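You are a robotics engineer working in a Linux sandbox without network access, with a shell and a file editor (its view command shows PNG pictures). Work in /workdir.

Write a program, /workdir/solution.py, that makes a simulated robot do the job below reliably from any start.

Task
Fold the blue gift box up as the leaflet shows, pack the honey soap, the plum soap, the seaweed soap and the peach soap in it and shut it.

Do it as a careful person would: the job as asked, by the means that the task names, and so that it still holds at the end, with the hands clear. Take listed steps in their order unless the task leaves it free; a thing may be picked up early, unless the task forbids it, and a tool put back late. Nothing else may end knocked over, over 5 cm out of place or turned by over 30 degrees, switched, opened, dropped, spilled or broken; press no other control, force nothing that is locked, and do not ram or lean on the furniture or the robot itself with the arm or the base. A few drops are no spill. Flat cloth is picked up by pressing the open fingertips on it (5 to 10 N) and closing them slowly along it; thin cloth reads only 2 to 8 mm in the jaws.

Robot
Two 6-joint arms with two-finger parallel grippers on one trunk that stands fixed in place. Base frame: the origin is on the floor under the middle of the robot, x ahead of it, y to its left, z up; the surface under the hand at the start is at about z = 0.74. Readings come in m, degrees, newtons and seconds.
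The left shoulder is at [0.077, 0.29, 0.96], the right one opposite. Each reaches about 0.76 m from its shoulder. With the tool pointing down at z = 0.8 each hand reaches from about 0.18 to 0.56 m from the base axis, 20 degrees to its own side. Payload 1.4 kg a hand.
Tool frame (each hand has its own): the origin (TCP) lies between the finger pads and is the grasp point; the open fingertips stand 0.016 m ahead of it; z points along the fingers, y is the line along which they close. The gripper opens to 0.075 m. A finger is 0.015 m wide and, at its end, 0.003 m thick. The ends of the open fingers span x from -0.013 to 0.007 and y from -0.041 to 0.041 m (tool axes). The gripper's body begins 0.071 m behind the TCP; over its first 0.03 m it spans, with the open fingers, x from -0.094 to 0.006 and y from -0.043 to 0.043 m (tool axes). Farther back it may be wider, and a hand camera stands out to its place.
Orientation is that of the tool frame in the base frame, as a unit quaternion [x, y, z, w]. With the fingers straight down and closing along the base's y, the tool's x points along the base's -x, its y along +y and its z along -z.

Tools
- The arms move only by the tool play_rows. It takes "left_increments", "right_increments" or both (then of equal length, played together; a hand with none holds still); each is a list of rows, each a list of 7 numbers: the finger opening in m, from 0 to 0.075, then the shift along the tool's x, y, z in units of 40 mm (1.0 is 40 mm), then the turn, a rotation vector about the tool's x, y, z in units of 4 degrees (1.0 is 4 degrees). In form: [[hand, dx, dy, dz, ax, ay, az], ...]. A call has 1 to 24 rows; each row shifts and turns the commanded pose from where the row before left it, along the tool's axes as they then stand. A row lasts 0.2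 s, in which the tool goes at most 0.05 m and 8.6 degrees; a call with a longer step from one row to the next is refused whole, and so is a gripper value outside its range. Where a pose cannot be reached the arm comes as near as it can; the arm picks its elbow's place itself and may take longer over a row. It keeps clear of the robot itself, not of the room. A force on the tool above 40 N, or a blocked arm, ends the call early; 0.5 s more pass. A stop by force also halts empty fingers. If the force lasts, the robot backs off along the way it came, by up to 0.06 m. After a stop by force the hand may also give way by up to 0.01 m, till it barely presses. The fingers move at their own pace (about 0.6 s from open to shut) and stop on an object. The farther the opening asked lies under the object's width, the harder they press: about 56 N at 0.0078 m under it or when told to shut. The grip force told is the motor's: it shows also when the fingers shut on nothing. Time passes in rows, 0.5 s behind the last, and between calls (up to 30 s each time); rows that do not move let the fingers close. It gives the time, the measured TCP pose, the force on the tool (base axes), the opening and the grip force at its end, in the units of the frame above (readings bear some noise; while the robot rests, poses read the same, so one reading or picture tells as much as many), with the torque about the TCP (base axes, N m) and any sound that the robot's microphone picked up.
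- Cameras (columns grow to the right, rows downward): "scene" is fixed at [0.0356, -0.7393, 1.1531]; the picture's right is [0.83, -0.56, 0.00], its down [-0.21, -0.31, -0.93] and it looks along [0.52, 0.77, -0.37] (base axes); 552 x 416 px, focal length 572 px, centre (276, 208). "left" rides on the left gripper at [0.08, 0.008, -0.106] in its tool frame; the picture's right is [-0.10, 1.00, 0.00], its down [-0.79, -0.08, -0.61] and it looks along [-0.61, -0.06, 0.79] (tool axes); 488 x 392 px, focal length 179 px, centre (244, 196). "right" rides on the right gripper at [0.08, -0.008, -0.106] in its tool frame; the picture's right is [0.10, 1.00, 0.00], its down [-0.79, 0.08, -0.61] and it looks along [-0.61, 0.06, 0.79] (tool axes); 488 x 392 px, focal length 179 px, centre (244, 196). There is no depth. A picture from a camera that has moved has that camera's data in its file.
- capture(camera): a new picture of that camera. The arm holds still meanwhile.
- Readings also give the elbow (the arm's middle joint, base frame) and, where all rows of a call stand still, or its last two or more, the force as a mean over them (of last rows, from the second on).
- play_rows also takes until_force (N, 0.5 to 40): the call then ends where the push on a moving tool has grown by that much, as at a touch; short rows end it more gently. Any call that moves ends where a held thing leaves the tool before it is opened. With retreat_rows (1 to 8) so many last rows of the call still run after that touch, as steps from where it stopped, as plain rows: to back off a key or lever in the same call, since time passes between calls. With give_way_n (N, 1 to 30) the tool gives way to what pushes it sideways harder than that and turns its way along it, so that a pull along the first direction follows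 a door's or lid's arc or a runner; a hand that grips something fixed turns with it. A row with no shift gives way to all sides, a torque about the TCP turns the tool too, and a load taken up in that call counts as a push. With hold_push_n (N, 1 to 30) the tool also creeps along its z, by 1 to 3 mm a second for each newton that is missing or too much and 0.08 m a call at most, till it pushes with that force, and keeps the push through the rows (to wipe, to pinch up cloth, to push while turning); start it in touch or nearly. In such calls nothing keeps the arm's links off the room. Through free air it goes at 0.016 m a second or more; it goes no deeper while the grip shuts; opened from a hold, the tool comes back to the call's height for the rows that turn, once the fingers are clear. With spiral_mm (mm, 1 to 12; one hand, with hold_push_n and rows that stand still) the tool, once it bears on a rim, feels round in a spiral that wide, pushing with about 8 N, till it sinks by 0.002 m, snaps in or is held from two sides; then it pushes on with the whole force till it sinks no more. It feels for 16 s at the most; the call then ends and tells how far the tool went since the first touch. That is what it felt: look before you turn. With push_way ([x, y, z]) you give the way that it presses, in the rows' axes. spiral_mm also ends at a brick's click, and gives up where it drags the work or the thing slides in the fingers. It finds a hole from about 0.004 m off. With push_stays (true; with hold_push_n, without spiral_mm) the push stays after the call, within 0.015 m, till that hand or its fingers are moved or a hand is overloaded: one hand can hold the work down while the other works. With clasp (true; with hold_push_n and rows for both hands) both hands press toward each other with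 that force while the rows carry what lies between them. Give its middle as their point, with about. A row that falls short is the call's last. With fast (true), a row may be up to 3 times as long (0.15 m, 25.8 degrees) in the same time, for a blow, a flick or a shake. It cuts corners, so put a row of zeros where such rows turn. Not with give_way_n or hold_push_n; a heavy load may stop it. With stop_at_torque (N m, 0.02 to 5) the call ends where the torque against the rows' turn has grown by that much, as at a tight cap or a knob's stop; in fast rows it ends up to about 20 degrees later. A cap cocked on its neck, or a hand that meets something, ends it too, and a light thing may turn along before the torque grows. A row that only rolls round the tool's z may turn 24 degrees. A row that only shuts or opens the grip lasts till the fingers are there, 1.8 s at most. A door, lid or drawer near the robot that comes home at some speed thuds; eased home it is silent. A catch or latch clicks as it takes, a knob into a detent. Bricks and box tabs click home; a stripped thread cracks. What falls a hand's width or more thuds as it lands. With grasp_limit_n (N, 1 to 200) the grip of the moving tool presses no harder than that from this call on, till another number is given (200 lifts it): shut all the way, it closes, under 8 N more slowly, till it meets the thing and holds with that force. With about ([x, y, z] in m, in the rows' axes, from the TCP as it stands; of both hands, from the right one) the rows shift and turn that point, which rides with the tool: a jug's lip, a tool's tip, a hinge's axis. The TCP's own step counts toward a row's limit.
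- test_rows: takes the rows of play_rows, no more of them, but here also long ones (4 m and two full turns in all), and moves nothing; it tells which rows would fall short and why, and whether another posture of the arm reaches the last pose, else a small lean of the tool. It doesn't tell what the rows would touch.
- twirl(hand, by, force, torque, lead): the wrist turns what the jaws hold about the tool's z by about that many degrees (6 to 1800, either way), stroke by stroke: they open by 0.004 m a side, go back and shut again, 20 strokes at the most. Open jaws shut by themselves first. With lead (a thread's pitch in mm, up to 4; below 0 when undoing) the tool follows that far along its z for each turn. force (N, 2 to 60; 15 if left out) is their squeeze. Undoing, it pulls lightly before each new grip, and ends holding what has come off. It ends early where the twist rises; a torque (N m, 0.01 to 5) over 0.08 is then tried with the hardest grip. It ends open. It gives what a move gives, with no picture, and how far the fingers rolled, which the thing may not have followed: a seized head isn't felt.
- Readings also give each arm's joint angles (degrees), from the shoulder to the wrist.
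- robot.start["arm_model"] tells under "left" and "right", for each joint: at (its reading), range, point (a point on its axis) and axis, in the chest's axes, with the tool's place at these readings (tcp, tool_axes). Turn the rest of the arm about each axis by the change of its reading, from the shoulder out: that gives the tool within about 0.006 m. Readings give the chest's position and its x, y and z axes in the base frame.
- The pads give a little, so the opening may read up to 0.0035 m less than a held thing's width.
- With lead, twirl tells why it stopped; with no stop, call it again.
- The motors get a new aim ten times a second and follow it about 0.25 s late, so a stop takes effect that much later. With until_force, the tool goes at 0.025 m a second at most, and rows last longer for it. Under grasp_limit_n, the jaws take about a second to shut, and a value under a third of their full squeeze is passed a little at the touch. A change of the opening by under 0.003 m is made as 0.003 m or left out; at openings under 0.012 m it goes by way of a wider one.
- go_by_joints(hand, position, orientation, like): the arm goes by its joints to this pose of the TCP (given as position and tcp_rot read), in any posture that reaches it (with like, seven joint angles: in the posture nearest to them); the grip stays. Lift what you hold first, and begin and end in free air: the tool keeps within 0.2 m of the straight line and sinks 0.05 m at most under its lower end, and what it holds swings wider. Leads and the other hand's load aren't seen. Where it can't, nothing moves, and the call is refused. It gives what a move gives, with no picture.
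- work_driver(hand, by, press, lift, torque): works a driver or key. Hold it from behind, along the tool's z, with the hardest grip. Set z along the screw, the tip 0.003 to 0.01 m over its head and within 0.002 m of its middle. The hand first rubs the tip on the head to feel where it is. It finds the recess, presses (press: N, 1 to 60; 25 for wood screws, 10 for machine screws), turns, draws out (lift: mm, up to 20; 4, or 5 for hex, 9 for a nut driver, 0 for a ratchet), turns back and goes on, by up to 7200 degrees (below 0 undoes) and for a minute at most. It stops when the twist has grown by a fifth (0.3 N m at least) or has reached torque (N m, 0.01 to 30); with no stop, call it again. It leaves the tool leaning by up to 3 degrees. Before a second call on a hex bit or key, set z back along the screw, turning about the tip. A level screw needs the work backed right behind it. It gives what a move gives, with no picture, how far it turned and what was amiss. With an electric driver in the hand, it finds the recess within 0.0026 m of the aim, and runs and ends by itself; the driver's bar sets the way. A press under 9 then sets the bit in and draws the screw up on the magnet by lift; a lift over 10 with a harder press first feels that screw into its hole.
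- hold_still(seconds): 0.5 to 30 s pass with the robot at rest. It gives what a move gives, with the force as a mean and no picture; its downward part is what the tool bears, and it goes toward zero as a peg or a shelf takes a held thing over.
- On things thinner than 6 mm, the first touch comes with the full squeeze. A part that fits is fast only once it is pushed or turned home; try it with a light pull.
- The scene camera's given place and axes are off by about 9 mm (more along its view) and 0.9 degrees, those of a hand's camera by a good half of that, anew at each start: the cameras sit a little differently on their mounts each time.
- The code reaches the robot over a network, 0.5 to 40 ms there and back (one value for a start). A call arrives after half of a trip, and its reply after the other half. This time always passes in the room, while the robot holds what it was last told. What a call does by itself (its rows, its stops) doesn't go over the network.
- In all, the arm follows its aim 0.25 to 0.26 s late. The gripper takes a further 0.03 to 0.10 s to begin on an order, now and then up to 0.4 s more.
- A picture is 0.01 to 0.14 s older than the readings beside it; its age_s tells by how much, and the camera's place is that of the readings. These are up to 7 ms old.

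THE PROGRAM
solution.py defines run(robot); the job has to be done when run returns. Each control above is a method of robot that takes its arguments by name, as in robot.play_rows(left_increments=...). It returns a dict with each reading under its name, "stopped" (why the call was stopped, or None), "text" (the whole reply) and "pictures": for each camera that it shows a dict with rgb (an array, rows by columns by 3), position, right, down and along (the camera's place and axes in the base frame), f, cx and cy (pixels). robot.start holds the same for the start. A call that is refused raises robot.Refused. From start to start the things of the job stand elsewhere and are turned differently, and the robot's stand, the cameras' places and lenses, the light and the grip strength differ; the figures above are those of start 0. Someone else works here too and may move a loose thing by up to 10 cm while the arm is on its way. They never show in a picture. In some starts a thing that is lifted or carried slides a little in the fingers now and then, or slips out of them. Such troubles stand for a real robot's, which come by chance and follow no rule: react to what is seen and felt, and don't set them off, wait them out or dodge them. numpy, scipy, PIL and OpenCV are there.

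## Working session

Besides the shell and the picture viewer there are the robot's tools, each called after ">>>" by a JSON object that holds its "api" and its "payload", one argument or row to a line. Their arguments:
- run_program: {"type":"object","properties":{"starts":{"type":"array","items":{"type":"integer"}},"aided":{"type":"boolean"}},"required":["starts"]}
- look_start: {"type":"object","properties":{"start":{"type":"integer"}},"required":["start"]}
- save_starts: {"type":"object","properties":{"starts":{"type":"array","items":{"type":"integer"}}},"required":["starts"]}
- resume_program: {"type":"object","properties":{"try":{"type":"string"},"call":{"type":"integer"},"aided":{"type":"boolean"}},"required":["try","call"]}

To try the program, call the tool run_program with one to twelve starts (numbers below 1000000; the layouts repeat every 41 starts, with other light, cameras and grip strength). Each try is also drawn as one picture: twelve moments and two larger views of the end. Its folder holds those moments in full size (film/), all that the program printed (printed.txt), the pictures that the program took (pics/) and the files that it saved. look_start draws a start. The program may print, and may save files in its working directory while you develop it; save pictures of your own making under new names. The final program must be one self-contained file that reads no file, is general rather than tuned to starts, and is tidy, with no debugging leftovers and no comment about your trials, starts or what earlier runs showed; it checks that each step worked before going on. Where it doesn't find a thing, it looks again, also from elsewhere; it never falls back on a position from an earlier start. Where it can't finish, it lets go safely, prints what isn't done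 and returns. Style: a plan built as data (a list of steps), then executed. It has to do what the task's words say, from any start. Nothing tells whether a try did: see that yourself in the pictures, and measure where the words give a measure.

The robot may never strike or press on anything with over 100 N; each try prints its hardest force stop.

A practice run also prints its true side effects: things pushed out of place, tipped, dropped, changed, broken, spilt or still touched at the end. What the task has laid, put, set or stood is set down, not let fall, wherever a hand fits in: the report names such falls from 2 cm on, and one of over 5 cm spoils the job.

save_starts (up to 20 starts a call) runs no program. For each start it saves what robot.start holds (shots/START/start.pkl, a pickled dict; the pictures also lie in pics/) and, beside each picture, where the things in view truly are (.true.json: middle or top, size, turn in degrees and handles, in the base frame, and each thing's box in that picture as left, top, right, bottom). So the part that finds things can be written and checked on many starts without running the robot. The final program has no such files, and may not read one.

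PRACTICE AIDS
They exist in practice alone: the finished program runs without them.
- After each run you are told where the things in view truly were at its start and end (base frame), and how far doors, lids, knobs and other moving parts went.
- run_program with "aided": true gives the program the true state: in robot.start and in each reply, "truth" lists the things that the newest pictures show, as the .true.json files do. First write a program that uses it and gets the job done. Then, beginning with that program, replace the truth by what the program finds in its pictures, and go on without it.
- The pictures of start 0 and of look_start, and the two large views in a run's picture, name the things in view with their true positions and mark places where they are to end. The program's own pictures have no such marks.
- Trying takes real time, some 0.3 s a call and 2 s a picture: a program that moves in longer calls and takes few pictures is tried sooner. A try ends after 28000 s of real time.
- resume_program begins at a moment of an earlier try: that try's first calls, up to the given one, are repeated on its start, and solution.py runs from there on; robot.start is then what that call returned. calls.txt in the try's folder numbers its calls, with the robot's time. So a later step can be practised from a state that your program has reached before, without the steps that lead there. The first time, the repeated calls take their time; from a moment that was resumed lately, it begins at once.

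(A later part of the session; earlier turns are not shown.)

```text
truly, at the start (base frame, m): blue gift box middle [0.431, 0.089, 0.75], turned 23.0 degrees; honey soap middle [0.263, 0.414, 0.758], turned 29.0 degrees; blue gift box inside top [0.43, 0.092, 0.751], turned 23.0 degrees; plum soap middle [0.389, -0.136, 0.758], turned -3.0 degrees; seaweed soap middle [0.496, 0.379, 0.758], turned 172.0 degrees; peach soap middle [0.521, -0.188, 0.758], turned -149.0 degrees; blue gift box left inner wall middle [0.256, 0.014, 0.75], turned to -0.0 degrees (shut 90.0, open 0.0); blue gift box left wall top middle [0.286, 0.026, 0.75], turned to -0.0 degrees (shut 90.0, open 0.0); blue gift box lid middle [0.364, 0.246, 0.75], turned to 0.0 degrees (shut 90.0, open 0.0); blue gift box left outer wall middle [0.315, 0.039, 0.75], turned to 0.0 degrees (shut 90.0, open 0.0); blue gift box left lid wing middle [0.262, 0.204, 0.75], turned to 0.0 degrees (shut 90.0, open 0.0); blue gift box left front ear middle [0.356, -0.035, 0.75], turned to -0.0 degrees (shut 90.0, open 0.0); blue gift box tuck flap middle [0.332, 0.321, 0.75], turned to 0.0 degrees (shut 90.0, open 0.0); blue gift box back wall middle [0.397, 0.168, 0.75], turned to -0.0 degrees (shut 90.0, open 0.0); blue gift box left back ear middle [0.289, 0.12, 0.75], turned to 0.0 degrees (shut 90.0, open 0.0); blue gift box right lid wing middle [0.464, 0.29, 0.75], turned to 0.0 degrees (shut 90.0, open 0.0)
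truly, at the end (base frame, m): blue gift box right wall top middle [0.384, -0.101, 0.81], turned to 89.4 degrees (shut 90.0, open 0.0); blue gift box left wall top middle [0.391, 0.087, 0.81], turned to 86.1 degrees (shut 90.0, open 0.0); blue gift box left outer wall middle [0.391, 0.089, 0.78], turned to 89.6 degrees (shut 90.0, open 0.0); blue gift box right outer wall middle [0.384, -0.103, 0.78], turned to 89.6 degrees (shut 90.0, open 0.0); blue gift box right lid wing middle [0.384, -0.095, 0.785], turned to 89.5 degrees (shut 90.0, open 0.0); blue gift box left lid wing middle [0.39, 0.081, 0.785], turned to 89.2 degrees (shut 90.0, open 0.0); blue gift box left inner wall middle [0.39, 0.084, 0.781], turned to 93.2 degrees (shut 90.0, open 0.0); blue gift box right inner wall middle [0.384, -0.098, 0.781], turned to 89.9 degrees (shut 90.0, open 0.0); gift box work board middle [0.431, 0.11, 0.744], turned -90.0 degrees; blue gift box lid middle [0.388, -0.007, 0.808], turned to 91.5 degrees (shut 90.0, open 0.0); blue gift box back wall middle [0.443, -0.009, 0.78], turned to 90.7 degrees (shut 90.0, open 0.0); blue gift box tuck flap middle [0.333, -0.005, 0.779], turned to 88.0 degrees (shut 90.0, open 0.0); blue gift box front wall middle [0.331, -0.005, 0.78], turned to 89.3 degrees (shut 90.0, open 0.0); gift box leaflet middle [0.771, 0.13, 0.873], turned -89.0 degrees
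truly, parts that move: blue gift box left inner wall turns from 90 (shut) to 0 (open) degrees: -0 at the start, -0 to 132 on the way, 93.2 at the end; blue gift box left wall top turns from 90 (shut) to 0 (open) degrees: -0 at the start, -0.3 to 87.4 on the way, 86.1 at the end; blue gift box lid turns from 90 (shut) to 0 (open) degrees: 0 at the start, -13.8 to 91.5 on the way, 91.5 at the end; blue gift box left outer wall turns from 90 (shut) to 0 (open) degrees: 0 at the start, 0 to 90.5 on the way, 89.6 at the end; blue gift box left lid wing turns from 90 (shut) to 0 (open) degrees: 0 at the start, 0 to 172 on the way, 89.2 at the end; blue gift box left front ear turns from 90 (shut) to 0 (open) degrees: -0 at the start, -78.1 to 172 on the way, 89.5 at the end; blue gift box tuck flap turns from 90 (shut) to 0 (open) degrees: 0 at the start, -1.2 to 119.2 on the way, 88 at the end; blue gift box back wall turns from 90 (shut) to 0 (open) degrees: -0 at the start, -0.1 to 134.1 on the way, 90.7 at the end

start 552: the program ran to its end; ended at 764 s after 486 calls; force stops 0; side effects: none; picture: runs/101_start552/film.png
truly, at the start (base frame, m): blue gift box middle [0.444, 0.04, 0.75], turned -90.0 degrees; honey soap middle [0.366, 0.344, 0.758], turned 147.0 degrees; blue gift box inside top [0.448, 0.04, 0.751], turned -90.0 degrees; plum soap middle [0.62, -0.285, 0.758], turned -64.0 degrees; seaweed soap middle [0.523, 0.3, 0.758], turned -129.0 degrees; peach soap middle [0.419, -0.265, 0.758], turned 68.0 degrees; blue gift box left front ear middle [0.36, 0.158, 0.75], turned to -0.0 degrees (shut 90.0, open 0.0); blue gift box front wall middle [0.358, 0.04, 0.75], turned to 0.0 degrees (shut 90.0, open 0.0); blue gift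 box left outer wall middle [0.444, 0.166, 0.75], turned to 0.0 degrees (shut 90.0, open 0.0); blue gift box left wall top middle [0.444, 0.198, 0.75], turned to -0.0 degrees (shut 90.0, open 0.0); blue gift box left inner wall middle [0.444, 0.23, 0.75], turned to -0.0 degrees (shut 90.0, open 0.0); blue gift box left back ear middle [0.528, 0.158, 0.75], turned to 0.0 degrees (shut 90.0, open 0.0); blue gift box right front ear middle [0.36, -0.078, 0.75], turned to -0.0 degrees (shut 90.0, open 0.0); blue gift box back wall middle [0.53, 0.04, 0.75], turned to -0.0 degrees (shut 90.0, open 0.0); gift box work board middle [0.528, 0.04, 0.744], turned -90.0 degrees; blue gift box right outer wall middle [0.444, -0.086, 0.75], turned to 0.0 degrees (shut 90.0, open 0.0)
truly, at the end (base frame, m): blue gift box right wall top middle [0.382, -0.093, 0.81], turned to 89.7 degrees (shut 90.0, open 0.0); blue gift box left wall top middle [0.379, 0.094, 0.81], turned to 86.3 degrees (shut 90.0, open 0.0); blue gift box right outer wall middle [0.382, -0.096, 0.78], turned to 89.6 degrees (shut 90.0, open 0.0); blue gift box right lid wing middle [0.382, -0.088, 0.785], turned to 89.2 degrees (shut 90.0, open 0.0); blue gift box right inner wall middle [0.382, -0.091, 0.781], turned to 89.6 degrees (shut 90.0, open 0.0); blue gift box left outer wall middle [0.379, 0.096, 0.78], turned to 89.6 degrees (shut 90.0, open 0.0); blue gift box left lid wing middle [0.379, 0.088, 0.785], turned to 89.0 degrees (shut 90.0, open 0.0); blue gift box left inner wall middle [0.38, 0.091, 0.781], turned to 93.0 degrees (shut 90.0, open 0.0); blue gift box lid middle [0.381, 0.0, 0.808], turned to 91.5 degrees (shut 90.0, open 0.0); blue gift box back wall middle [0.437, 0.001, 0.78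], turned to 90.7 degrees (shut 90.0, open 0.0); gift box work board middle [0.528, 0.04, 0.744], turned -90.0 degrees; blue gift box tuck flap middle [0.327, -0.001, 0.779], turned to 88.0 degrees (shut 90.0, open 0.0); blue gift box front wall middle [0.325, -0.001, 0.78], turned to 89.3 degrees (shut 90.0, open 0.0)
truly, parts that move: blue gift box left front ear turns from 90 (shut) to 0 (open) degrees: -0 at the start, -77.6 to 172 on the way, 89.5 at the end; blue gift box front wall turns from 90 (shut) to 0 (open) degrees: 0 at the start, 0 to 165.4 on the way, 89.3 at the end; blue gift box left outer wall turns from 90 (shut) to 0 (open) degrees: 0 at the start, 0 to 90.5 on the way, 89.6 at the end; blue gift box left wall top turns from 90 (shut) to 0 (open) degrees: -0 at the start, -0.2 to 87.5 on the way, 86.3 at the end; blue gift box left inner wall turns from 90 (shut) to 0 (open) degrees: -0 at the start, -0 to 136.5 on the way, 93 at the end; blue gift box left back ear turns from 90 (shut) to 0 (open) degrees: 0 at the start, -2.3 to 172 on the way, 89.5 at the end; blue gift box right front ear turns from 90 (shut) to 0 (open) degrees: -0 at the start, -77.6 to 172 on the way, 89.5 at the end; blue gift box back wall turns from 90 (shut) to 0 (open) degrees: -0 at the start, -0 to 138 on the way, 90.7 at the end

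start 594: the program ran to its end; ended at 755 s after 488 calls; force stops 1, the hardest at 40 N; side effects: none; picture: runs/101_start594/film.png
truly, at the start (base frame, m): blue gift box middle [0.344, -0.01, 0.75], turned -90.0 degrees; honey soap middle [0.517, 0.261, 0.758], turned -45.0 degrees; blue gift box inside top [0.348, -0.01, 0.751], turned -90.0 degrees; plum soap middle [0.345, -0.397, 0.758], turned 32.0 degrees; seaweed soap middle [0.438, 0.378, 0.758], turned 14.0 degrees; peach soap middle [0.464, -0.374, 0.758], turned 101.0 degrees; blue gift box right front ear middle [0.26, -0.128, 0.75], turned to -0.0 degrees (shut 90.0, open 0.0); blue gift box left wall top middle [0.344, 0.148, 0.75], turned to -0.0 degrees (shut 90.0, open 0.0); blue gift box right outer wall middle [0.344, -0.136, 0.75], turned to 0.0 degrees (shut 90.0, open 0.0); blue gift box left outer wall middle [0.344, 0.116, 0.75], turned to 0.0 degrees (shut 90.0, open 0.0); blue gift box left front ear middle [0.26, 0.108, 0.75], turned to -0.0 degrees (shut 90.0, open 0.0); blue gift box right wall top middle [0.344, -0.168, 0.75], turned to -0.0 degrees (shut 90.0, open 0.0); blue gift box left inner wall middle [0.344, 0.18, 0.75], turned to -0.0 degrees (shut 90.0, open 0.0); blue gift box right inner wall middle [0.344, -0.2, 0.75], turned to -0.0 degrees (shut 90.0, open 0.0); blue gift box right back ear middle [0.428, -0.128, 0.75], turned to 0.0 degrees (shut 90.0, open 0.0); blue gift box left back ear middle [0.428, 0.108, 0.75], turned to 0.0 degrees (shut 90.0, open 0.0)
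truly, at the end (base frame, m): blue gift box left wall top middle [0.381, 0.091, 0.81], turned to 94.2 degrees (shut 90.0, open 0.0); blue gift box right wall top middle [0.369, -0.096, 0.81], turned to 86.1 degrees (shut 90.0, open 0.0); blue gift box left outer wall middle [0.381, 0.093, 0.78], turned to 89.6 degrees (shut 90.0, open 0.0); blue gift box left lid wing middle [0.38, 0.085, 0.785], turned to 89.2 degrees (shut 90.0, open 0.0); blue gift box left inner wall middle [0.381, 0.088, 0.78], turned to 85.1 degrees (shut 90.0, open 0.0); blue gift box right outer wall middle [0.369, -0.098, 0.78], turned to 89.6 degrees (shut 90.0, open 0.0); blue gift box right lid wing middle [0.368, -0.09, 0.785], turned to 89.0 degrees (shut 90.0, open 0.0); blue gift box right inner wall middle [0.369, -0.093, 0.781], turned to 93.2 degrees (shut 90.0, open 0.0); blue gift box lid middle [0.375, -0.003, 0.808], turned to 91.0 degrees (shut 90.0, open 0.0); blue gift box back wall middle [0.43, -0.006, 0.78], turned to 91.1 degrees (shut 90.0, open 0.0); blue gift box tuck flap middle [0.321, 0.001, 0.779], turned to 88.5 degrees (shut 90.0, open 0.0); blue gift box front wall middle [0.319, 0.001, 0.78], turned to 89.3 degrees (shut 90.0, open 0.0); gift box work board middle [0.428, -0.01, 0.744], turned -90.0 degrees; gift box leaflet middle [0.785, 0.005, 0.873], turned -88.0 degrees
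truly, parts that move: blue gift box right front ear turns from 90 (shut) to 0 (open) degrees: -0 at the start, -78 to 172 on the way, 89.5 at the end; blue gift box left wall top turns from 90 (shut) to 0 (open) degrees: -0 at the start, -0.2 to 95.5 on the way, 94.2 at the end; blue gift box right outer wall turns from 90 (shut) to 0 (open) degrees: 0 at the start, 0 to 90.5 on the way, 89.6 at the end; blue gift box left outer wall turns from 90 (shut) to 0 (open) degrees: 0 at the start, 0 to 90.5 on the way, 89.6 at the end; blue gift box left front ear turns from 90 (shut) to 0 (open) degrees: -0 at the start, -78 to 172 on the way, 89.5 at the end; blue gift box right wall top turns from 90 (shut) to 0 (open) degrees: -0 at the start, -0.2 to 87.5 on the way, 86.1 at the end; blue gift box left inner wall turns from 90 (shut) to 0 (open) degrees: -0 at the start, -0 to 131.3 on the way, 85.1 at the end; blue gift box right inner wall turns from 90 (shut) to 0 (open) degrees: -0 at the start, -0 to 129.1 on the way, 93.2 at the end
```

```bash
cd /workdir; dev/S 101 | grep -v "^==" | cut -c1-220; dev/S 101 | grep "^==" | grep -o "start[0-9]*\| 3[3-6][x0-9]*:[^ ]*\| 6[x0-9]*:rw[0-9]*" | tr '\n' ' ' | sed 's/start/\n/g'; dev/L 101_start289 6 7 | cut -c1-150 | head -60
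```

```text
    27:li108/120 29:li109/134 39:T-3/8 47:T99/88 
    47:DONE all t774 #493
    29:li109/132 39:lw74/89 
    39:FAILED Trouble('the left wing stands at 74 degrees') [('fold_wing', 1560)] 
    39:END #476 rt=90 ri=89 rw=-10 lfe=90 L=-7 lt=91 lo=90 li=88 T=5 lw=89 [[0.375, 0.004, 0.75], -89.0, 0] 39:lw81/92 41:lw81/92 47:T105/88 
    47:DONE all t881 #579
    
    2:FAILED Trouble('the right hand cannot reach [ 0.601 -0.226  0.815]') [('make_room', 956), ('set_aside', 972)] 
    2:END #61  [[0.444, 0.04, 0.75], -90.0, 0] 
    2:While letting go, the right hand cannot reach [ 0.601 -0.226  0.815]. 
    2:While going aside, the right hand cannot reach [ 0.601 -0.226  0.824]. 9:leant 19:TILT3 20:TILT3 21:TILT3 22:TILT2 23:STOP 27:lt19/9 29:lt19/9 29:li112/132 39:lw76/88 39:T-5/5 41:lw77/88 41:lt86/96 41:TILT1 43:lt86
    47:DONE all t857 #568
    27:li108/118 29:li109/131 39:T-4/6 47:T102/88 
    47:DONE all t805 #523
    
    7:FAILED Trouble('the right hand missed the card') [('raise_back', 1165)] 
    7:END #138 li=26 rw=56 [[0.392, 0.004, 0.75], -90.0, 0] 
    7:END #156 li=26 rw=64 [[0.392, 0.004, 0.75], -90.0, 0] 
    7:END #174 li=26 rw=64 [[0.392, 0.004, 0.75], -90.0, 0] 
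    7:END #192 li=26 rw=67 [[0.392, 0.004, 0.75], -90.0, 0] 
    7:GAVE UP lift the back wall
    19:TILT1 29:li112/132 29:lt19/7 30:STOP 39:lw80/90 
    47:DONE all t752 #485
    27:li108/122 29:li108/132 
    47:DONE all t798 #523
    9:leant 27:li104/115 29:li105/133 
    47:DONE all t805 #528
    29:li112/133 29:lt19/7 30:STOP 35:lt87/97 36:lt86/97 38:lt86/97 41:lt86/96 42:rw100/88 43:lt86/96 43:rw99/88 46:lt86/96 46:rw98/88 47:lt86/96 47:T124/88 
    47:DONE all t851 #554
    9:leant 27:li109/120 29:li109/132 29:lt19/8 47:T112/88 
    47:DONE all t825 #541
    9:leant 27:li105/116 29:li106/133 47:T99/88 
    47:DONE all t764 #486
    9:leant 27:li108/118 29:li109/131 30:STOP 41:TILT1 47:T117/88 
    47:DONE all t755 #488

124  6:rw42  33:[2,61,11],2.0,0  34:[,0,-62,11],0.0,0  35:[-1,22,11],-1.0,0  36:[,1,-21,11],0.0,0 
168  6x2:rw41  33:[-1,64,11],0.0,0  34:[-2,-65,11],-2.0,0  35:[-4,22,11],0.0,0  36:[,1,-23,11],-2.0,0 
213  6:rw41  33:[-2,64,11],1.0,0  34:[,2,-60,11],-2.0,0  35:[-5,29,11],1.0,0  36:[,1,-21,11],-1.0,0 
255  6:rw40  33:[2,60,11],1.0,0  34:[-3,-63,11],-2.0,0  35:[1,19,11],0.0,0  36:[-1,-22,11],-1.0,0 
289  6:rw50 
333  6:rw40  33:[-0,62,11],0.0,0  34:[-3,-62,11],-2.0,0  35:[-1,23,11],1.0,0  36:[-2,-21,11],-1.0,0 
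379  6x2:rw41  33:[2,62,11],0.0,0  34:[-1,-65,11],0.0,0  35:[3,18,11],1.0,0  36:[,1,-21,11],0.0,0 
422  6:rw39  33:[2,61,11],1.0,0  34:[,1,-59,11],-1.0,0  35:[0,23,11],1.0,0  36:[,2,-18,11],0.0,0 
472  6:rw41  33:[-1,61,11],0.0,0  34:[,3,-63,11],0.0,0  35:[-4,21,11],1.0,0  36:[,2,-23,11],0.0,0 
518  6:rw44  33:[4,59,11],0.0,0  34:[,1,-61,11],-1.0,0  35:[1,20,11],0.0,0  36:[-2,-24,11],0.0,0 
552  6:rw43  33:[-2,61,11],0.0,0  34:[,2,-57,11],0.0,0  35:[-2,22,11],1.0,0  36:[,1,-22,11],-1.0,0 
594  6:rw40  33:[-1,60,11],-1.0,0  34:[,0,-65,11],0.0,0  35:[-3,19,11],1.0,0  36:[,0,-22,11],0.0,0 == 101_start289
STEP 6 pry_wing #113
  m#114 pry_wing:1144 r [ 120 -200  100] e[1 4 2] F[ 0 -1 -1] g0.0/0.2 
  m#115 press:1051 l [180  30  17] e[-4 -2  1] F[ 1  0 -1] g0.0/45.3 
  m#116 press:1052 l [180  30   2] e[-7 -3 -3] F[  0  -3 -20] g0.0/45.2 
  m#117 stroke_edge:1103 r [ 188 -151   12] e[1 5 4] F[ 0 -1 -1] g0.0/0.0 
  m#118 stroke_edge:1104 r [ 188 -136    0] e[-5  3  0] F[ 1  8 -6] g0.0/0.1 
  m#119 stroke_edge:1107 r [ 188 -133   16] e[-4  4  5] F[ 1  8 -2] g0.0/0.0 
  m#120 stroke_edge:1107 r [ 188 -122   33] e[-2 43 16] F[ 2  4 -6] g0.0/0.1 
  m#121 stroke_edge:1112 r [ 188 -156   38] e[ 2  4 -2] F[0 0 1] g0.0/0.0 
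  m#122 stroke_edge:1103 r [ 188 -151   12] e[3 2 4] F[ 0  0 -1] g0.0/0.0 
  m#123 stroke_edge:1104 r [ 188 -136    0] e[-8 27  3] F[ 0  2 -4] g0.0/0.0 
  m#124 stroke_edge:1107 r [ 188 -107   44] e[-2 23  9] F[0 0 0] g0.0/0.1 
  m#125 stroke_edge:1112 r [ 188 -136   61] e[ 1  4 -2] F[ 0 -1  1] g0.0/0.1 
  m#126 pry:1124 r [ 188 -161   60] e[-1  5 -3] F[ 0 -1  1] g0.0/0.1 
  L#129 t193 pry:1125 (386 3 -0.0) [-6.1 -1.3 -0. ] q0.95/468 rw=50
  m#130 back_off:1058 l [160  75  84] e[-2 -3 -5] F[-1  1  2] g0.0/45.3 
STEP 7 raise_back #130
  m#131 press:1051 l [-10  60  17] e[-1 -2  2] F[ 0  0 -1] g0.0/45.1 
  m#132 press:1052 l [-10  60   2] e[-2  0  0] F[  0   0 -18] g0.0/44.8 
  m#133 raise_back:1163 r [ 172 -170    5] e[3 3 4] F[ 0  0 -1] g50.2/0.1 
  m#134 raise_back:1164 r [ 172 -103   13] e[2 4 5] F[0 0 0] g30.7/0.1 
  m#135 raise_back:1165 r [ 172 -103   13] e[1 3 2] F[ 0 -1  0] g0.0/21.9 
FAILED Trouble('the right hand missed the card') [('raise_back', 1165)]
  END #138 li=26 rw=56 [[0.392, 0.004, 0.75], -90.0, 0]
Trying to lift the back wall, the right hand missed the card.
  m#139 bear:1062 r [ 172 -103   13] e[1 3 2] F[ 0 -1  0] g0.0/21.4 
  m#140 let_go:1651 r [ 172 -103   13] e[1 2 0] F[ 0 -1  0] g19.8/0.1 
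  m#141 back_off:1058 r [ 161 -148   81] e[ 0  4 -3] F[ 0 -1  1] g20.1/0.1 
  m#142 let_go:1658 r [ 161 -148  108] e[-1  4 -6] F[ 0 -2  2] g20.1/0.1 
  m#143 park:1068 r [  49 -243  160] e[ 1  2 -3] F[-1 -1  2] g0.0/6.6 
STEP 6 +review back lid right wing #143
  m#144 review:1668 l [-10  60   2] e[-2  0  0] F[  0   0 -18] g0.0/45.0 
  L#147 t217 review:1669 (385 4 0.2) [-6.6 -0.4  0.2] q0.96/468 B=-1 L=1 rw=53
STEP 6 pry_wing #147
STEP 7 raise_back #147
  m#148 back_off:1058 l [-14 102  87] e[-5 -1 -4] F[0 1 2] g0.0/45.9 
  m#149 press:1051 l [-10  60  17] e[-3 -2  1] F[ 1  0 -1] g0.0/45.1 
  m#150 press:1052 l [-10  60   2] e[-2 -1  0] F[  0   0 -18] g0.0/45.6 
  m#151 raise_back:1163 r [ 172 -170    5] e[4 3 5] F[ 0  0 -1] g49.6/0.1 
  m#152 raise_back:1164 r [ 172 -103   13] e[3 3 4] F[ 0 -1  0] g20.1/0.0 
  m#153 raise_back:1165 r [ 172 -103   13] e[3 4 3] F[ 0 -1  0] g0.0/36.5 
FAILED Trouble('the right hand missed the card') [('raise_back', 1165)]
  END #156 li=26 rw=64 [[0.392, 0.004, 0.75], -90.0, 0]
Trying to lift the back wall, the right hand missed the card.
  m#157 bear:1062 r [ 172 -103   13] e[3 4 3] F[ 0 -1  0] g0.0/36.4 
  m#158 let_go:1651 r [ 172 -103   13] e[1 4 1] F[ 0 -1  0] g19.8/0.0 
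  m#159 back_off:1058 r [ 161 -148   81] e[ 0  5 -6] F[-1 -2  2] g20.1/0.0 
  m#160 let_go:1658 r [ 161 -148  108] e[ 3  4 -6] F[-1 -2  2] g20.1/0.0 
  m#161 park:1068 r [  49 -244  160] e[-1  2  0] F[0 0 0] g0.0/24.8 
STEP 6 +review back lid right wing #161
  m#162 review:1668 l [-10  60   2] e[-2 -1  0] F[  0   0 -18] g0.0/45.6 
  L#165 t246 review:1669 (385 4 0.4) [-6.7 -0.5  0.4] q0.95/465 B=-1 L=2 rw=53
STEP 6 pry_wing #165
STEP 7 raise_back #165
  m#166 back_off:1058 l [-15 103  87] e[-4 -3 -6] F[0 3 4] g0.0/45.3 
  m#167 press:1051 l [-10  60  17] e[-1 -2  2] F[ 0  0 -1] g0.0/44.9 
  m#168 press:1052 l [-10  60   2] e[-2 -1  0] F[  0   0 -18] g0.0/44.7 
  m#169 raise_back:1163 r [ 172 -170    5] e[3 3 4] F[0 0 0] g49.9/0.0 
  m#170 raise_back:1164 r [ 172 -103   13] e[2 3 2] F[ 0 -1  0] g14.6/0.1 
```

```bash
cd /workdir && dev/L 101_start213 1 2 | cut -c1-130 | sed -n 7,62p; dev/L 101_start213 19 23 | cut -c1-150; grep -c "TILT" runs/09[379]*/log.txt | grep -v ":0"; grep -h "TILT" runs/09[379]*/log.txt | awk '{print $3}' | sort | uniq -c
```

```text
STEP 2 make_room right #32
  m#33 look_for_soaps:921 r [  38 -341  170] e[ 0  3 -5] F[-1  0  2] g74.9/0.1 
  m#35 look_for_soaps:921 r [ -21 -343  170] e[ 0  3 -7] F[-1  0  3] g74.9/0.1 
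  m#37 look_for_soaps:921 r [-102 -326  150] e[ 3  0 -1] F[0 0 0] g74.9/0.0 
  m#39 pick:1012 r [ -23 -267   74] e[ 0  2 -1] F[0 0 0] g74.9/0.1 
  m#41 follow:1075 r [ -25 -264   39] e[0 1 0] F[0 0 0] g74.9/0.1 
  m#42 follow:1075 r [ -26 -264    4] e[ 1  2 -1] F[0 0 0] g74.9/0.0 
  m#43 pick:1028 r [ -26 -264    4] e[ 1  2 -2] F[0 0 1] g54.0/13.1 
  m#44 pick:1029 r [ -26 -264   74] e[-2  1 -9] F[-1  0  5] g54.0/13.5 
  m#45 set_aside:974 r [  41 -333   64] e[ 1  3 -4] F[-1  0  1] g54.0/14.1 
  m#46 set_down:1040 r [  41 -333   -5] e[1 3 5] F[ 1 -1 -5] g54.0/13.6 
  m#47 set_down:1043 r [  41 -333   80] e[-1  2 -5] F[0 0 2] g74.9/0.1 
  m#48 look_for_soaps:921 r [  38 -341  170] e[ 0  4 -4] F[-1  0  2] g74.9/0.0 
  m#50 look_for_soaps:921 r [ -21 -343  170] e[-1  2 -4] F[-1  0  2] g74.9/0.0 
  m#52 look_for_soaps:921 r [-102 -326  150] e[ 3  1 -1] F[0 0 1] g74.9/0.0 
  m#54 pick:1012 r [ 151 -264   74] e[ 0  1 -1] F[0 0 0] g74.9/0.0 
  m#56 follow:1075 r [ 172 -255   30] e[ 0 -1 -1] F[-1  0  1] g57.1/0.0 
  m#57 follow:1075 r [ 172 -254   -4] e[-2  1 13] F[ 2  0 -4] g56.9/0.2 
  m#58 pick:1028 r [ 172 -254   -4] e[ 3  0 14] F[ 1  1 -4] g35.5/14.2 
  m#58 pick:1029 r [ 172 -254   -4] e[ 3  0 14] F[ 1  1 -4] g35.5/14.2 
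FAILED Trouble('the right hand cannot reach [ 0.601 -0.226  0.815]') [('make_room', 956), ('set_aside', 972)]
  END #61  [[0.444, 0.04, 0.75], -90.0, 0]
Trying to make room, the right hand cannot reach [ 0.601 -0.226  0.815].
  m#61 let_go:1648 r [ 172 -254   -4] e[ 3  0 14] F[ 1  1 -4] g35.5/14.2 
While letting go, the right hand cannot reach [ 0.601 -0.226  0.815].
  m#61 let_go:1658 r [ 172 -254   -4] e[ 3  0 14] F[ 1  1 -4] g35.5/14.2 
While going aside, the right hand cannot reach [ 0.601 -0.226  0.824].
  m#62 bear:1062 l [ -8 208 160] e[ 0 -1 -3] F[0 0 1] g0.0/34.7 
  m#63 let_go:1651 l [ -8 208 160] e[ 0  0 -3] F[0 0 1] g19.9/0.1 
  m#64 back_off:1058 l [-28 217 246] e[ 0 -1 -7] F[-1  0  3] g19.9/0.0 
  m#65 let_go:1658 l [-28 217 246] e[ 0 -1 -7] F[-1  0  3] g19.9/0.1 
  m#66 park:1068 l [ -8 208 160] e[ 3  2 -3] F[-1  0  1] g0.0/41.2 
STEP 1 +review #66
  L#69 t68 review:1669 (439 29 -1.6) [ -5.  -11.2  -1.6] q0.91/547
STEP 1 make_room left #69
  m#70 look_for_soaps:921 l [ 18 282 170] e[ 0 -2 -6] F[-1  0  3] g74.9/0.1 
  m#72 look_for_soaps:921 l [-42 280 170] e[ 1 -1 -5] F[-1  0  3] g74.9/0.0 
  m#74 look_for_soaps:921 l [-121  258  150] e[ 1  1 -2] F[0 0 1] g74.9/0.0 
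  m#76 pick:1012 l [169 232  74] e[-4 -4 -4] F[0 1 1] g74.9/0.1 
  m#78 follow:1075 l [179 228  30] e[-1 -1 -1] F[0 0 0] g74.9/0.1 
  m#79 follow:1075 l [180 229  -5] e[ 2 -2  6] F[ 1  0 -2] g74.9/0.1 
  m#80 pick:1028 l [180 229  -5] e[ 1 -4  5] F[ 1  0 -1] g53.5/13.1 
  m#81 pick:1029 l [180 229  65] e[ -2  -4 -13] F[-1  1  3] g53.5/12.2 
  m#82 set_aside:974 l [-84 319  64] e[ 1 -2 -6] F[-1  1  5] g53.5/12.3 
  m#83 set_down:1040 l [-84 319  -5] e[2 0 9] F[  2  -1 -10] g53.8/12.4 
  m#84 set_down:1043 l [-84 319  84] e[ 1 -1 -7] F[-1  1  5] g74.6/0.0 
  m#85 look_for_soaps:921 l [ 18 282 170] e[ 0  0 -4] F[-1  0  2] g74.6/0.0 
  m#87 look_for_soaps:921 l [-42 280 170] e[-1  0 -6] F[-1  0  3] g74.6/0.1 
  m#89 look_for_soaps:921 l [-121  258  150] e[ 4  0 -2] F[0 0 0] g74.6/0.0 
  m#91 park:1068 l [-10 211 160] e[ 3  2 -4] F[-1  0  2] g0.0/0.1 
STEP 2 make_room right #91
  m#92 look_for_soaps:921 r [  35 -338  170] e[ 1  5 -1] F[ 0 -1  1] g74.6/0.1 
  m#94 look_for_soaps:921 r [ -25 -340  170] e[ 1  5 -5] F[-1 -1  3] g74.6/0.1 
  m#96 look_for_soaps:921 r [-105 -322  150] e[1 1 1] F[ 0  0 -1] g74.6/0.0 
  m#98 pick:1012 r [ 147 -258   74] e[ 0  0 -1] F[0 0 0] g74.6/0.2 
  m#100 follow:1075 r [ 166 -250   30] e[ 0  0 -2] F[0 0 1] g56.9/0.0 
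== 101_start213
STEP 19 hold_ear left #305
  m#306 hold_ear:1335 l [71 93 92] e[-4 -2 -2] F[0 1 1] g35.0/0.2 
  m#307 hold_ear:1336 l [78 93 48] e[-1 -2 -2] F[0 0 1] g35.0/0.0 
  m#308 hold_ear:1337 l [78 93 48] e[-2 -2 -2] F[0 1 1] g1.2/48.3 
  m#309 hold_ear:1338 l [21 98 39] e[-1  0  0] F[  0   0 -14] g1.4/50.3 
  L#312 t484 hold_ear:1340 (379 4 0.5) [-10.4  -4.1  -2.5] TILT 3 q0.82/462 B=90 L=-13 lbe=91 !rbe 95/90
STEP 20 release right #312
  m#313 release:1277 r [-52 -57  44] e[-4  1 -4] F[ 0 -2  3] g24.7/0.0 
  m#314 back_off:1058 r [-51 -97 109] e[-4  2 -8] F[-1 -4  6] g24.7/0.1 
  m#315 park:1068 r [  54 -244  160] e[ 0  4 -4] F[-1 -1  2] g0.0/40.7 
  L#318 t492 release:1280 (377 -6 -2.7) [-6.3 -9.6 -1.7] TILT 3 q0.86/778
STEP 21 flatten_wing right #318
  m#319 flatten_wing:1354 r [ 39 -85 129] e[-2  3 -3] F[-1 -2  2] g0.0/41.1 
  m#320 flatten_wing:1355 r [ 113 -109   97] e[-2  2 -2] F[0 0 1] g0.0/40.9 
  m#321 flatten_wing:1356 r [  59 -118  125] e[-1  2 -3] F[-1 -1  2] g0.0/40.7 
  m#322 park:1068 r [  69 -231  160] e[ 0  5 -4] F[-1 -1  2] g0.0/40.9 
  L#325 t501 flatten_wing:1358 (375 -5 -2.5) [-7.6 -9.4 -1.5] TILT 3 q0.87/740 L=-15 rw=-7
STEP 22 roll_side right #325
  m#326 roll_side:1373 r [ -12 -235    9] e[ 1  0 -1] F[ 0 -1  1] g0.0/39.9 
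  m#327 roll_side:1374 r [-12 -99  44] e[ 1  0 -4] F[0 0 2] g0.0/40.7 
  m#328 roll_side:1377 r [-12 -98  44] e[ 1  0 -7] F[-1 -3  4] g59.8/0.0 
  m#329 roll_side:1378 r [  3 -98  28] e[-9  9 -2] F[ 1  1 -1] g46.6/1.4 
  L#332 t518 roll_side:1379 (374 1 -2.9) [-8.7 -4.1 -1.9] TILT 2 q0.80/430 ro=93 rt=18 ri=108 !rfe 87/96 !rt 18/12 !lfe 96/91 !ri 108/115 !lw 6/0
STEP 23 meet_ridge right #332
   NOTE 333 stopped in row 2 (left hand): the force on the tool passed its limit at 42 N (the readings are from after the stop); the commanded pose is
  m#334 meet_ridge:1391 r [-26 -94  64] e[-6  1  0] F[  6   4 -10] g43.2/0.0 
runs/093_start1/log.txt:1
runs/093_start2/log.txt:1
runs/093_start4/log.txt:4
runs/093_start8/log.txt:3
runs/093_start9/log.txt:1
runs/097_start6/log.txt:1
runs/099_start20/log.txt:1
      1 flatten_wing:1269
      1 fold_tuck:1483
      1 fold_wing:1540
      3 hold_ear:1252
      1 hold_tuck:1490
      2 release:1196
      3 review:1566
```

```bash
cd /workdir && cat dev/soaptest.py dev/vl.py | head -60; grep -h "pick:10[0-9][0-9] " runs/09[379]*/log.txt runs/10*/log.txt | grep -o '[lr] \[[^]]*\]' | awk '{gsub(/[\[\]]/," "); if($4<10) print ($4<0?"TABLE":"BOARD")}' | sort | uniq -c
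```

```text
import os; os.environ['OMP_NUM_THREADS']='1'; os.environ['OPENBLAS_NUM_THREADS']='1'
exec(open('/workdir/dev/vl.py').read()); from multiprocessing import Pool; import time
cv2.setNumThreads(0)
def one(d):
    rec=load(os.path.basename(d)+'/'); out=[]; T=0; E=[]
    ns=[int(m)+1 for m in re.findall(r'm#(\d+) look_for_soaps',open(d+'/log.txt').read())]; ns=[n for n in ns if n in rec['views']]
    for i in range(0,len(ns)-2,3):
        t=time.process_time(); found=soaps_in([view_at(rec,n) for n in ns[i:i+3]]); T=max(T,time.process_time()-t); v=rec['views'][ns[i+2]]
        for name in SOAPS:
            t=v['T'].get(name+' soap'); x=found.get(name)
            if t is None:
                if x is not None: out.append('%d:%s false %s'%(ns[i],name,x[:2]))
                continue
            c=t['centre']; own=c[1]*SIDE[v['camera']]>0
            if x is None:
                if own and abs(c[1])>.1: out.append('%d:%s missed %s'%(ns[i],name,c[:2]))
            else:
                e=np.linalg.norm(x[:2]-c[:2]); E.append(e)
                if e>(.025 if own else .06): out.append('%d:%s off %s/%s'%(ns[i],name,x[:2],c[:2]))
    return '%s %.1fs n%d %.3f %s'%(os.path.basename(d),T,len(E),np.median(E),'  '.join(out))
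with Pool() as p: print('\n'.join(p.map(one,sorted(glob.glob('/workdir/runs/%s*'%sys.argv[1])))))
"""vl.py run call [call..]: draws the model after the look that ended at that call; exec for rebuild()"""
import sys, glob, pickle, numpy as np
from PIL import Image
exec(''.join(open('/workdir/dev/%s.py' % p).read() for p in ['core', 'model', 'vision', 'steps']))
_t = open('/workdir/dev/devtail.py').read(); exec(_t[_t.index('def fold_name'):_t.index('class Proxy')]); exec(_t[_t.index('def unplain'):_t.index('def caller')])
np.set_printoptions(precision=3, suppress=True, linewidth=200)
def rundir(r): return '/workdir/runs/' + r.strip('/') if glob.glob('/workdir/runs/' + r) else sorted(glob.glob('/workdir/runs/%s*' % r))[0] if r != 'last' else sorted(glob.glob('/workdir/runs/*'))[-1]
def load(r):
    d = rundir(r); rec = unplain(pickle.load(open(d + '/looks.pkl', 'rb'))); rec['dir'] = d; return rec
def picture(rec, n): return np.array(Image.open('%s/v%d.png' % (rec['dir'], n)).convert('RGB'))
def job_at(rec, n):
    v = rec['views'][n]
    class R: start = {**v['last'], 'arm_model': rec['model']}
    job = Job(R()); job.sight.errors = dict(v['errors'])
    for h in HANDS: job.rig.arm[h].errors = v['errors'][h][6:]
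    return job
def view_at(rec, n):
    v = rec['views'][n]; job = job_at(rec, n); view = View(job.rig, v['camera'], {**v['pic'], 'rgb': picture(rec, n)}, colour_cast(picture(rec, min(k for k, w in rec['views'].items() if w['camera'] == v['camera'])))); view.place(v['errors'][v['camera']]); view.mask_arms(); return view
def replay(rec, L):
    job = job_at(rec, L['n']); views = {c: view_at(rec, L['n'] - 2 + k) for k, c in enumerate(CAMERAS)}; job.view = views.get; job.sight.box = L['before'].copy(); return job, list(views.values())
def draw(S, views, scale=1.3):
    ims = []
    for v in views:
        im = (255 * (v.rgb / 255) ** .75 * (.6 + .4 * v.layers[..., 2:])).astype(np.uint8); im = cv2.resize(im, None, fx=scale, fy=scale, interpolation=cv2.INTER_CUBIC)
        ids, _, pix, _, clear, st = v.edges(S.frames(), 2)
        for p, s in zip(pix, st.max(1) if len(st) else []): cv2.circle(im, tuple(((p + .5) * scale).round().astype(int)), 1, (0, 255, 0) if s > .5 else (255, 0, 0), -1)
        ims.append(im)
    return ims
def sheet(ims, cols=3):
    h, w = max(i.shape[0] for i in ims), max(i.shape[1] for i in ims); W = np.zeros((h * -(-len(ims) // cols), w * cols, 3), np.uint8)
    for k, i in enumerate(ims): W[h * (k // cols):h * (k // cols) + i.shape[0], w * (k % cols):w * (k % cols) + i.shape[1]] = i
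    Image.fromarray(W).save('/workdir/v/a.png')
if __name__ == '__main__' and len(sys.argv) > 2 and sys.argv[0].endswith('vl.py'):
    rec = load(sys.argv[1]); ims = []
    for n in sys.argv[2:]:
        L = next(L for L in rec['looks'] if L['n'] == int(n)); job, views = replay(rec, L)
        try: job.look(L['folds'], **L['options'])
        except Trouble as e: print(e)
        print(n, job.sight.box[:3], {short(f): (round(job.sight[f]), round(L['truth'][f]) if f in L['truth'] else None) for f in FOLDS}); ims += draw(job.sight, views, 1.0)
    141 BOARD
     59 TABLE
```

```bash
cd /workdir; ls; ls dev; wc -l dev/*.py; grep -n "^def \|^class " dev/steps.py
```

```text
__pycache__
dev
pics
runs
shots
solution.py
start0
tr.py
v
F
L
S
a_cal.py
a_cal2.py
a_cal3.py
cal.pkl
coll.pkl
core.py
des.py
devtail.py
dry.py
e1.py
ed.py
fitcoll.py
gaps.py
h0.py
hist.py
kin.py
lg
lib0.py
lib1.py
log
mk.py
model.py
opt.py
rect.py
rect2.py
relook.py
sheet.py
soaptest.py
spheres.npy
steps.py
steps_v1.py
steps_v2.py
steps_v3.py
stress.py
t1.py
t2.py
t3.py
t4.py
t5.py
t6.py
top.py
v0.py
vis0.py
vision.py
vl.py
x_cal.py
x_pry.py
x_t.py
    15 dev/a_cal.py
    18 dev/a_cal2.py
    23 dev/a_cal3.py
   283 dev/core.py
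     9 dev/des.py
   120 dev/devtail.py
    93 dev/dry.py
    29 dev/e1.py
     6 dev/ed.py
    57 dev/fitcoll.py
    31 dev/gaps.py
    32 dev/h0.py
    11 dev/hist.py
    34 dev/kin.py
    68 dev/lib0.py
   121 dev/lib1.py
    14 dev/mk.py
    48 dev/model.py
    37 dev/opt.py
    20 dev/rect.py
     5 dev/rect2.py
    17 dev/relook.py
    25 dev/sheet.py
    21 dev/soaptest.py
  1001 dev/steps.py
   504 dev/steps_v1.py
   842 dev/steps_v2.py
   972 dev/steps_v3.py
    14 dev/stress.py
    11 dev/t1.py
    32 dev/t2.py
    40 dev/t3.py
    26 dev/t4.py
    13 dev/t5.py
     8 dev/t6.py
    18 dev/top.py
    23 dev/v0.py
    75 dev/vis0.py
   400 dev/vision.py
    40 dev/vl.py
    22 dev/x_cal.py
    25 dev/x_pry.py
    12 dev/x_t.py
  5215 total
3:def lean(out=0, forward=0, yaw=0):
14:def sided(hand, origin, axes, p, R, grip=0.0, at=TIP, push=(0, 0, 0)):
20:def at_workplace(hand, p, R, grip=0.0):
24:class Job:
99:def survey(job):
126:def course(job, flat=True):
140:def slide(job, flat=True):
156:def drag(job, places, spots):
186:def look_for_soaps(job, hand, places=BESIDE):
197:def soaps_in(views):
202:def needed_ground(job, flat):
213:def cell_of(p):
217:def make_room(job, hand):
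229:def set_aside(job, hand, name, soaps, views, needed):
252:def clearance(way, soaps):
260:def best_grip(job, hand, name, soaps, puts, spins=(0, 180)):
277:def pick(job, hand, name, soaps, views, puts, spins=(0, 180)):
302:def holds_soap(job, hand):
308:def set_down(job, hand, put, opening):
316:def press(job, hand, p, R, force=18, side=(0, 0)):
324:def back_off(job, hand, by=0.07, up=0.03):
330:def bear(job, hand, force):
334:def park(job, *hands):
340:def follow(job, hand, ways, most=0.015, **options):
349:def sideways(job, hand, by):
353:def swing(job, hand, crease, inward, angle, radius, R, along=0.0, across=0.0, grip=0.0, at=TIP, normal=UP):
360:def stroke_edge(job, hand, crease, inward, radius, back, stages):
385:def pry(job, hand, flap, crease, radius):
400:def pry_side(job, hand):
410:def pry_wing(job):
419:def raise_back(job):
442:def hold_base(job):
449:def pinch_front(job):
478:def fold_back(job):
497:def fold_front(job):
521:def wall_axes(wall, angle):
527:def on_front(job, hand, angle, grip=0.0, back=0.0, force=0):
533:def hold_front(job, hand, force=8):
544:def release(job, hand):
556:def fold_ear(job, hand, wall):
589:def lid_hinge(wall):
593:def hold_ear(job, hand):
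614:def flatten_wing(job, hand):
631:def roll_side(job, hand):
651:def on_ridge(job, hand, out, force, grip, gap=0.003, lift=0.0):
657:def meet_ridge(job, hand):
665:def seat_side(job, hand):
690:def straddle_side(job, hand):
696:def hold_side(job, hand):
701:def find_soap(job, name):
712:def in_box(job, soap):
716:def pack(job, name):
730:def stow(job, hand, name, put, goal):
753:def lower(job, hand, put):
767:def square_up(job):
781:def lid_axes(lid):
786:def on_tuck(job, hand, lid, tuck, grip=0.0, back=0.0, force=0):
794:def hold_tuck(job, hand):
809:def fold_wing(job, hand):
832:def off_tuck(job, hand, way):
838:def free_tuck(job, hand):
844:def fold_tuck(job, hand):
860:def astride(job, hand, lid, tuck=115, grip=WEDGE, down=0.0, press=0.0):
868:def take_tuck(job, hand):
879:def wedge_lid(job, hand):
891:def shut_lid(job, hand):
912:def let_go(job, hand):
934:def review(job, *folds):
942:def side_wall(hand):
980:def carry_out(job, step):
995:def run(robot):
```

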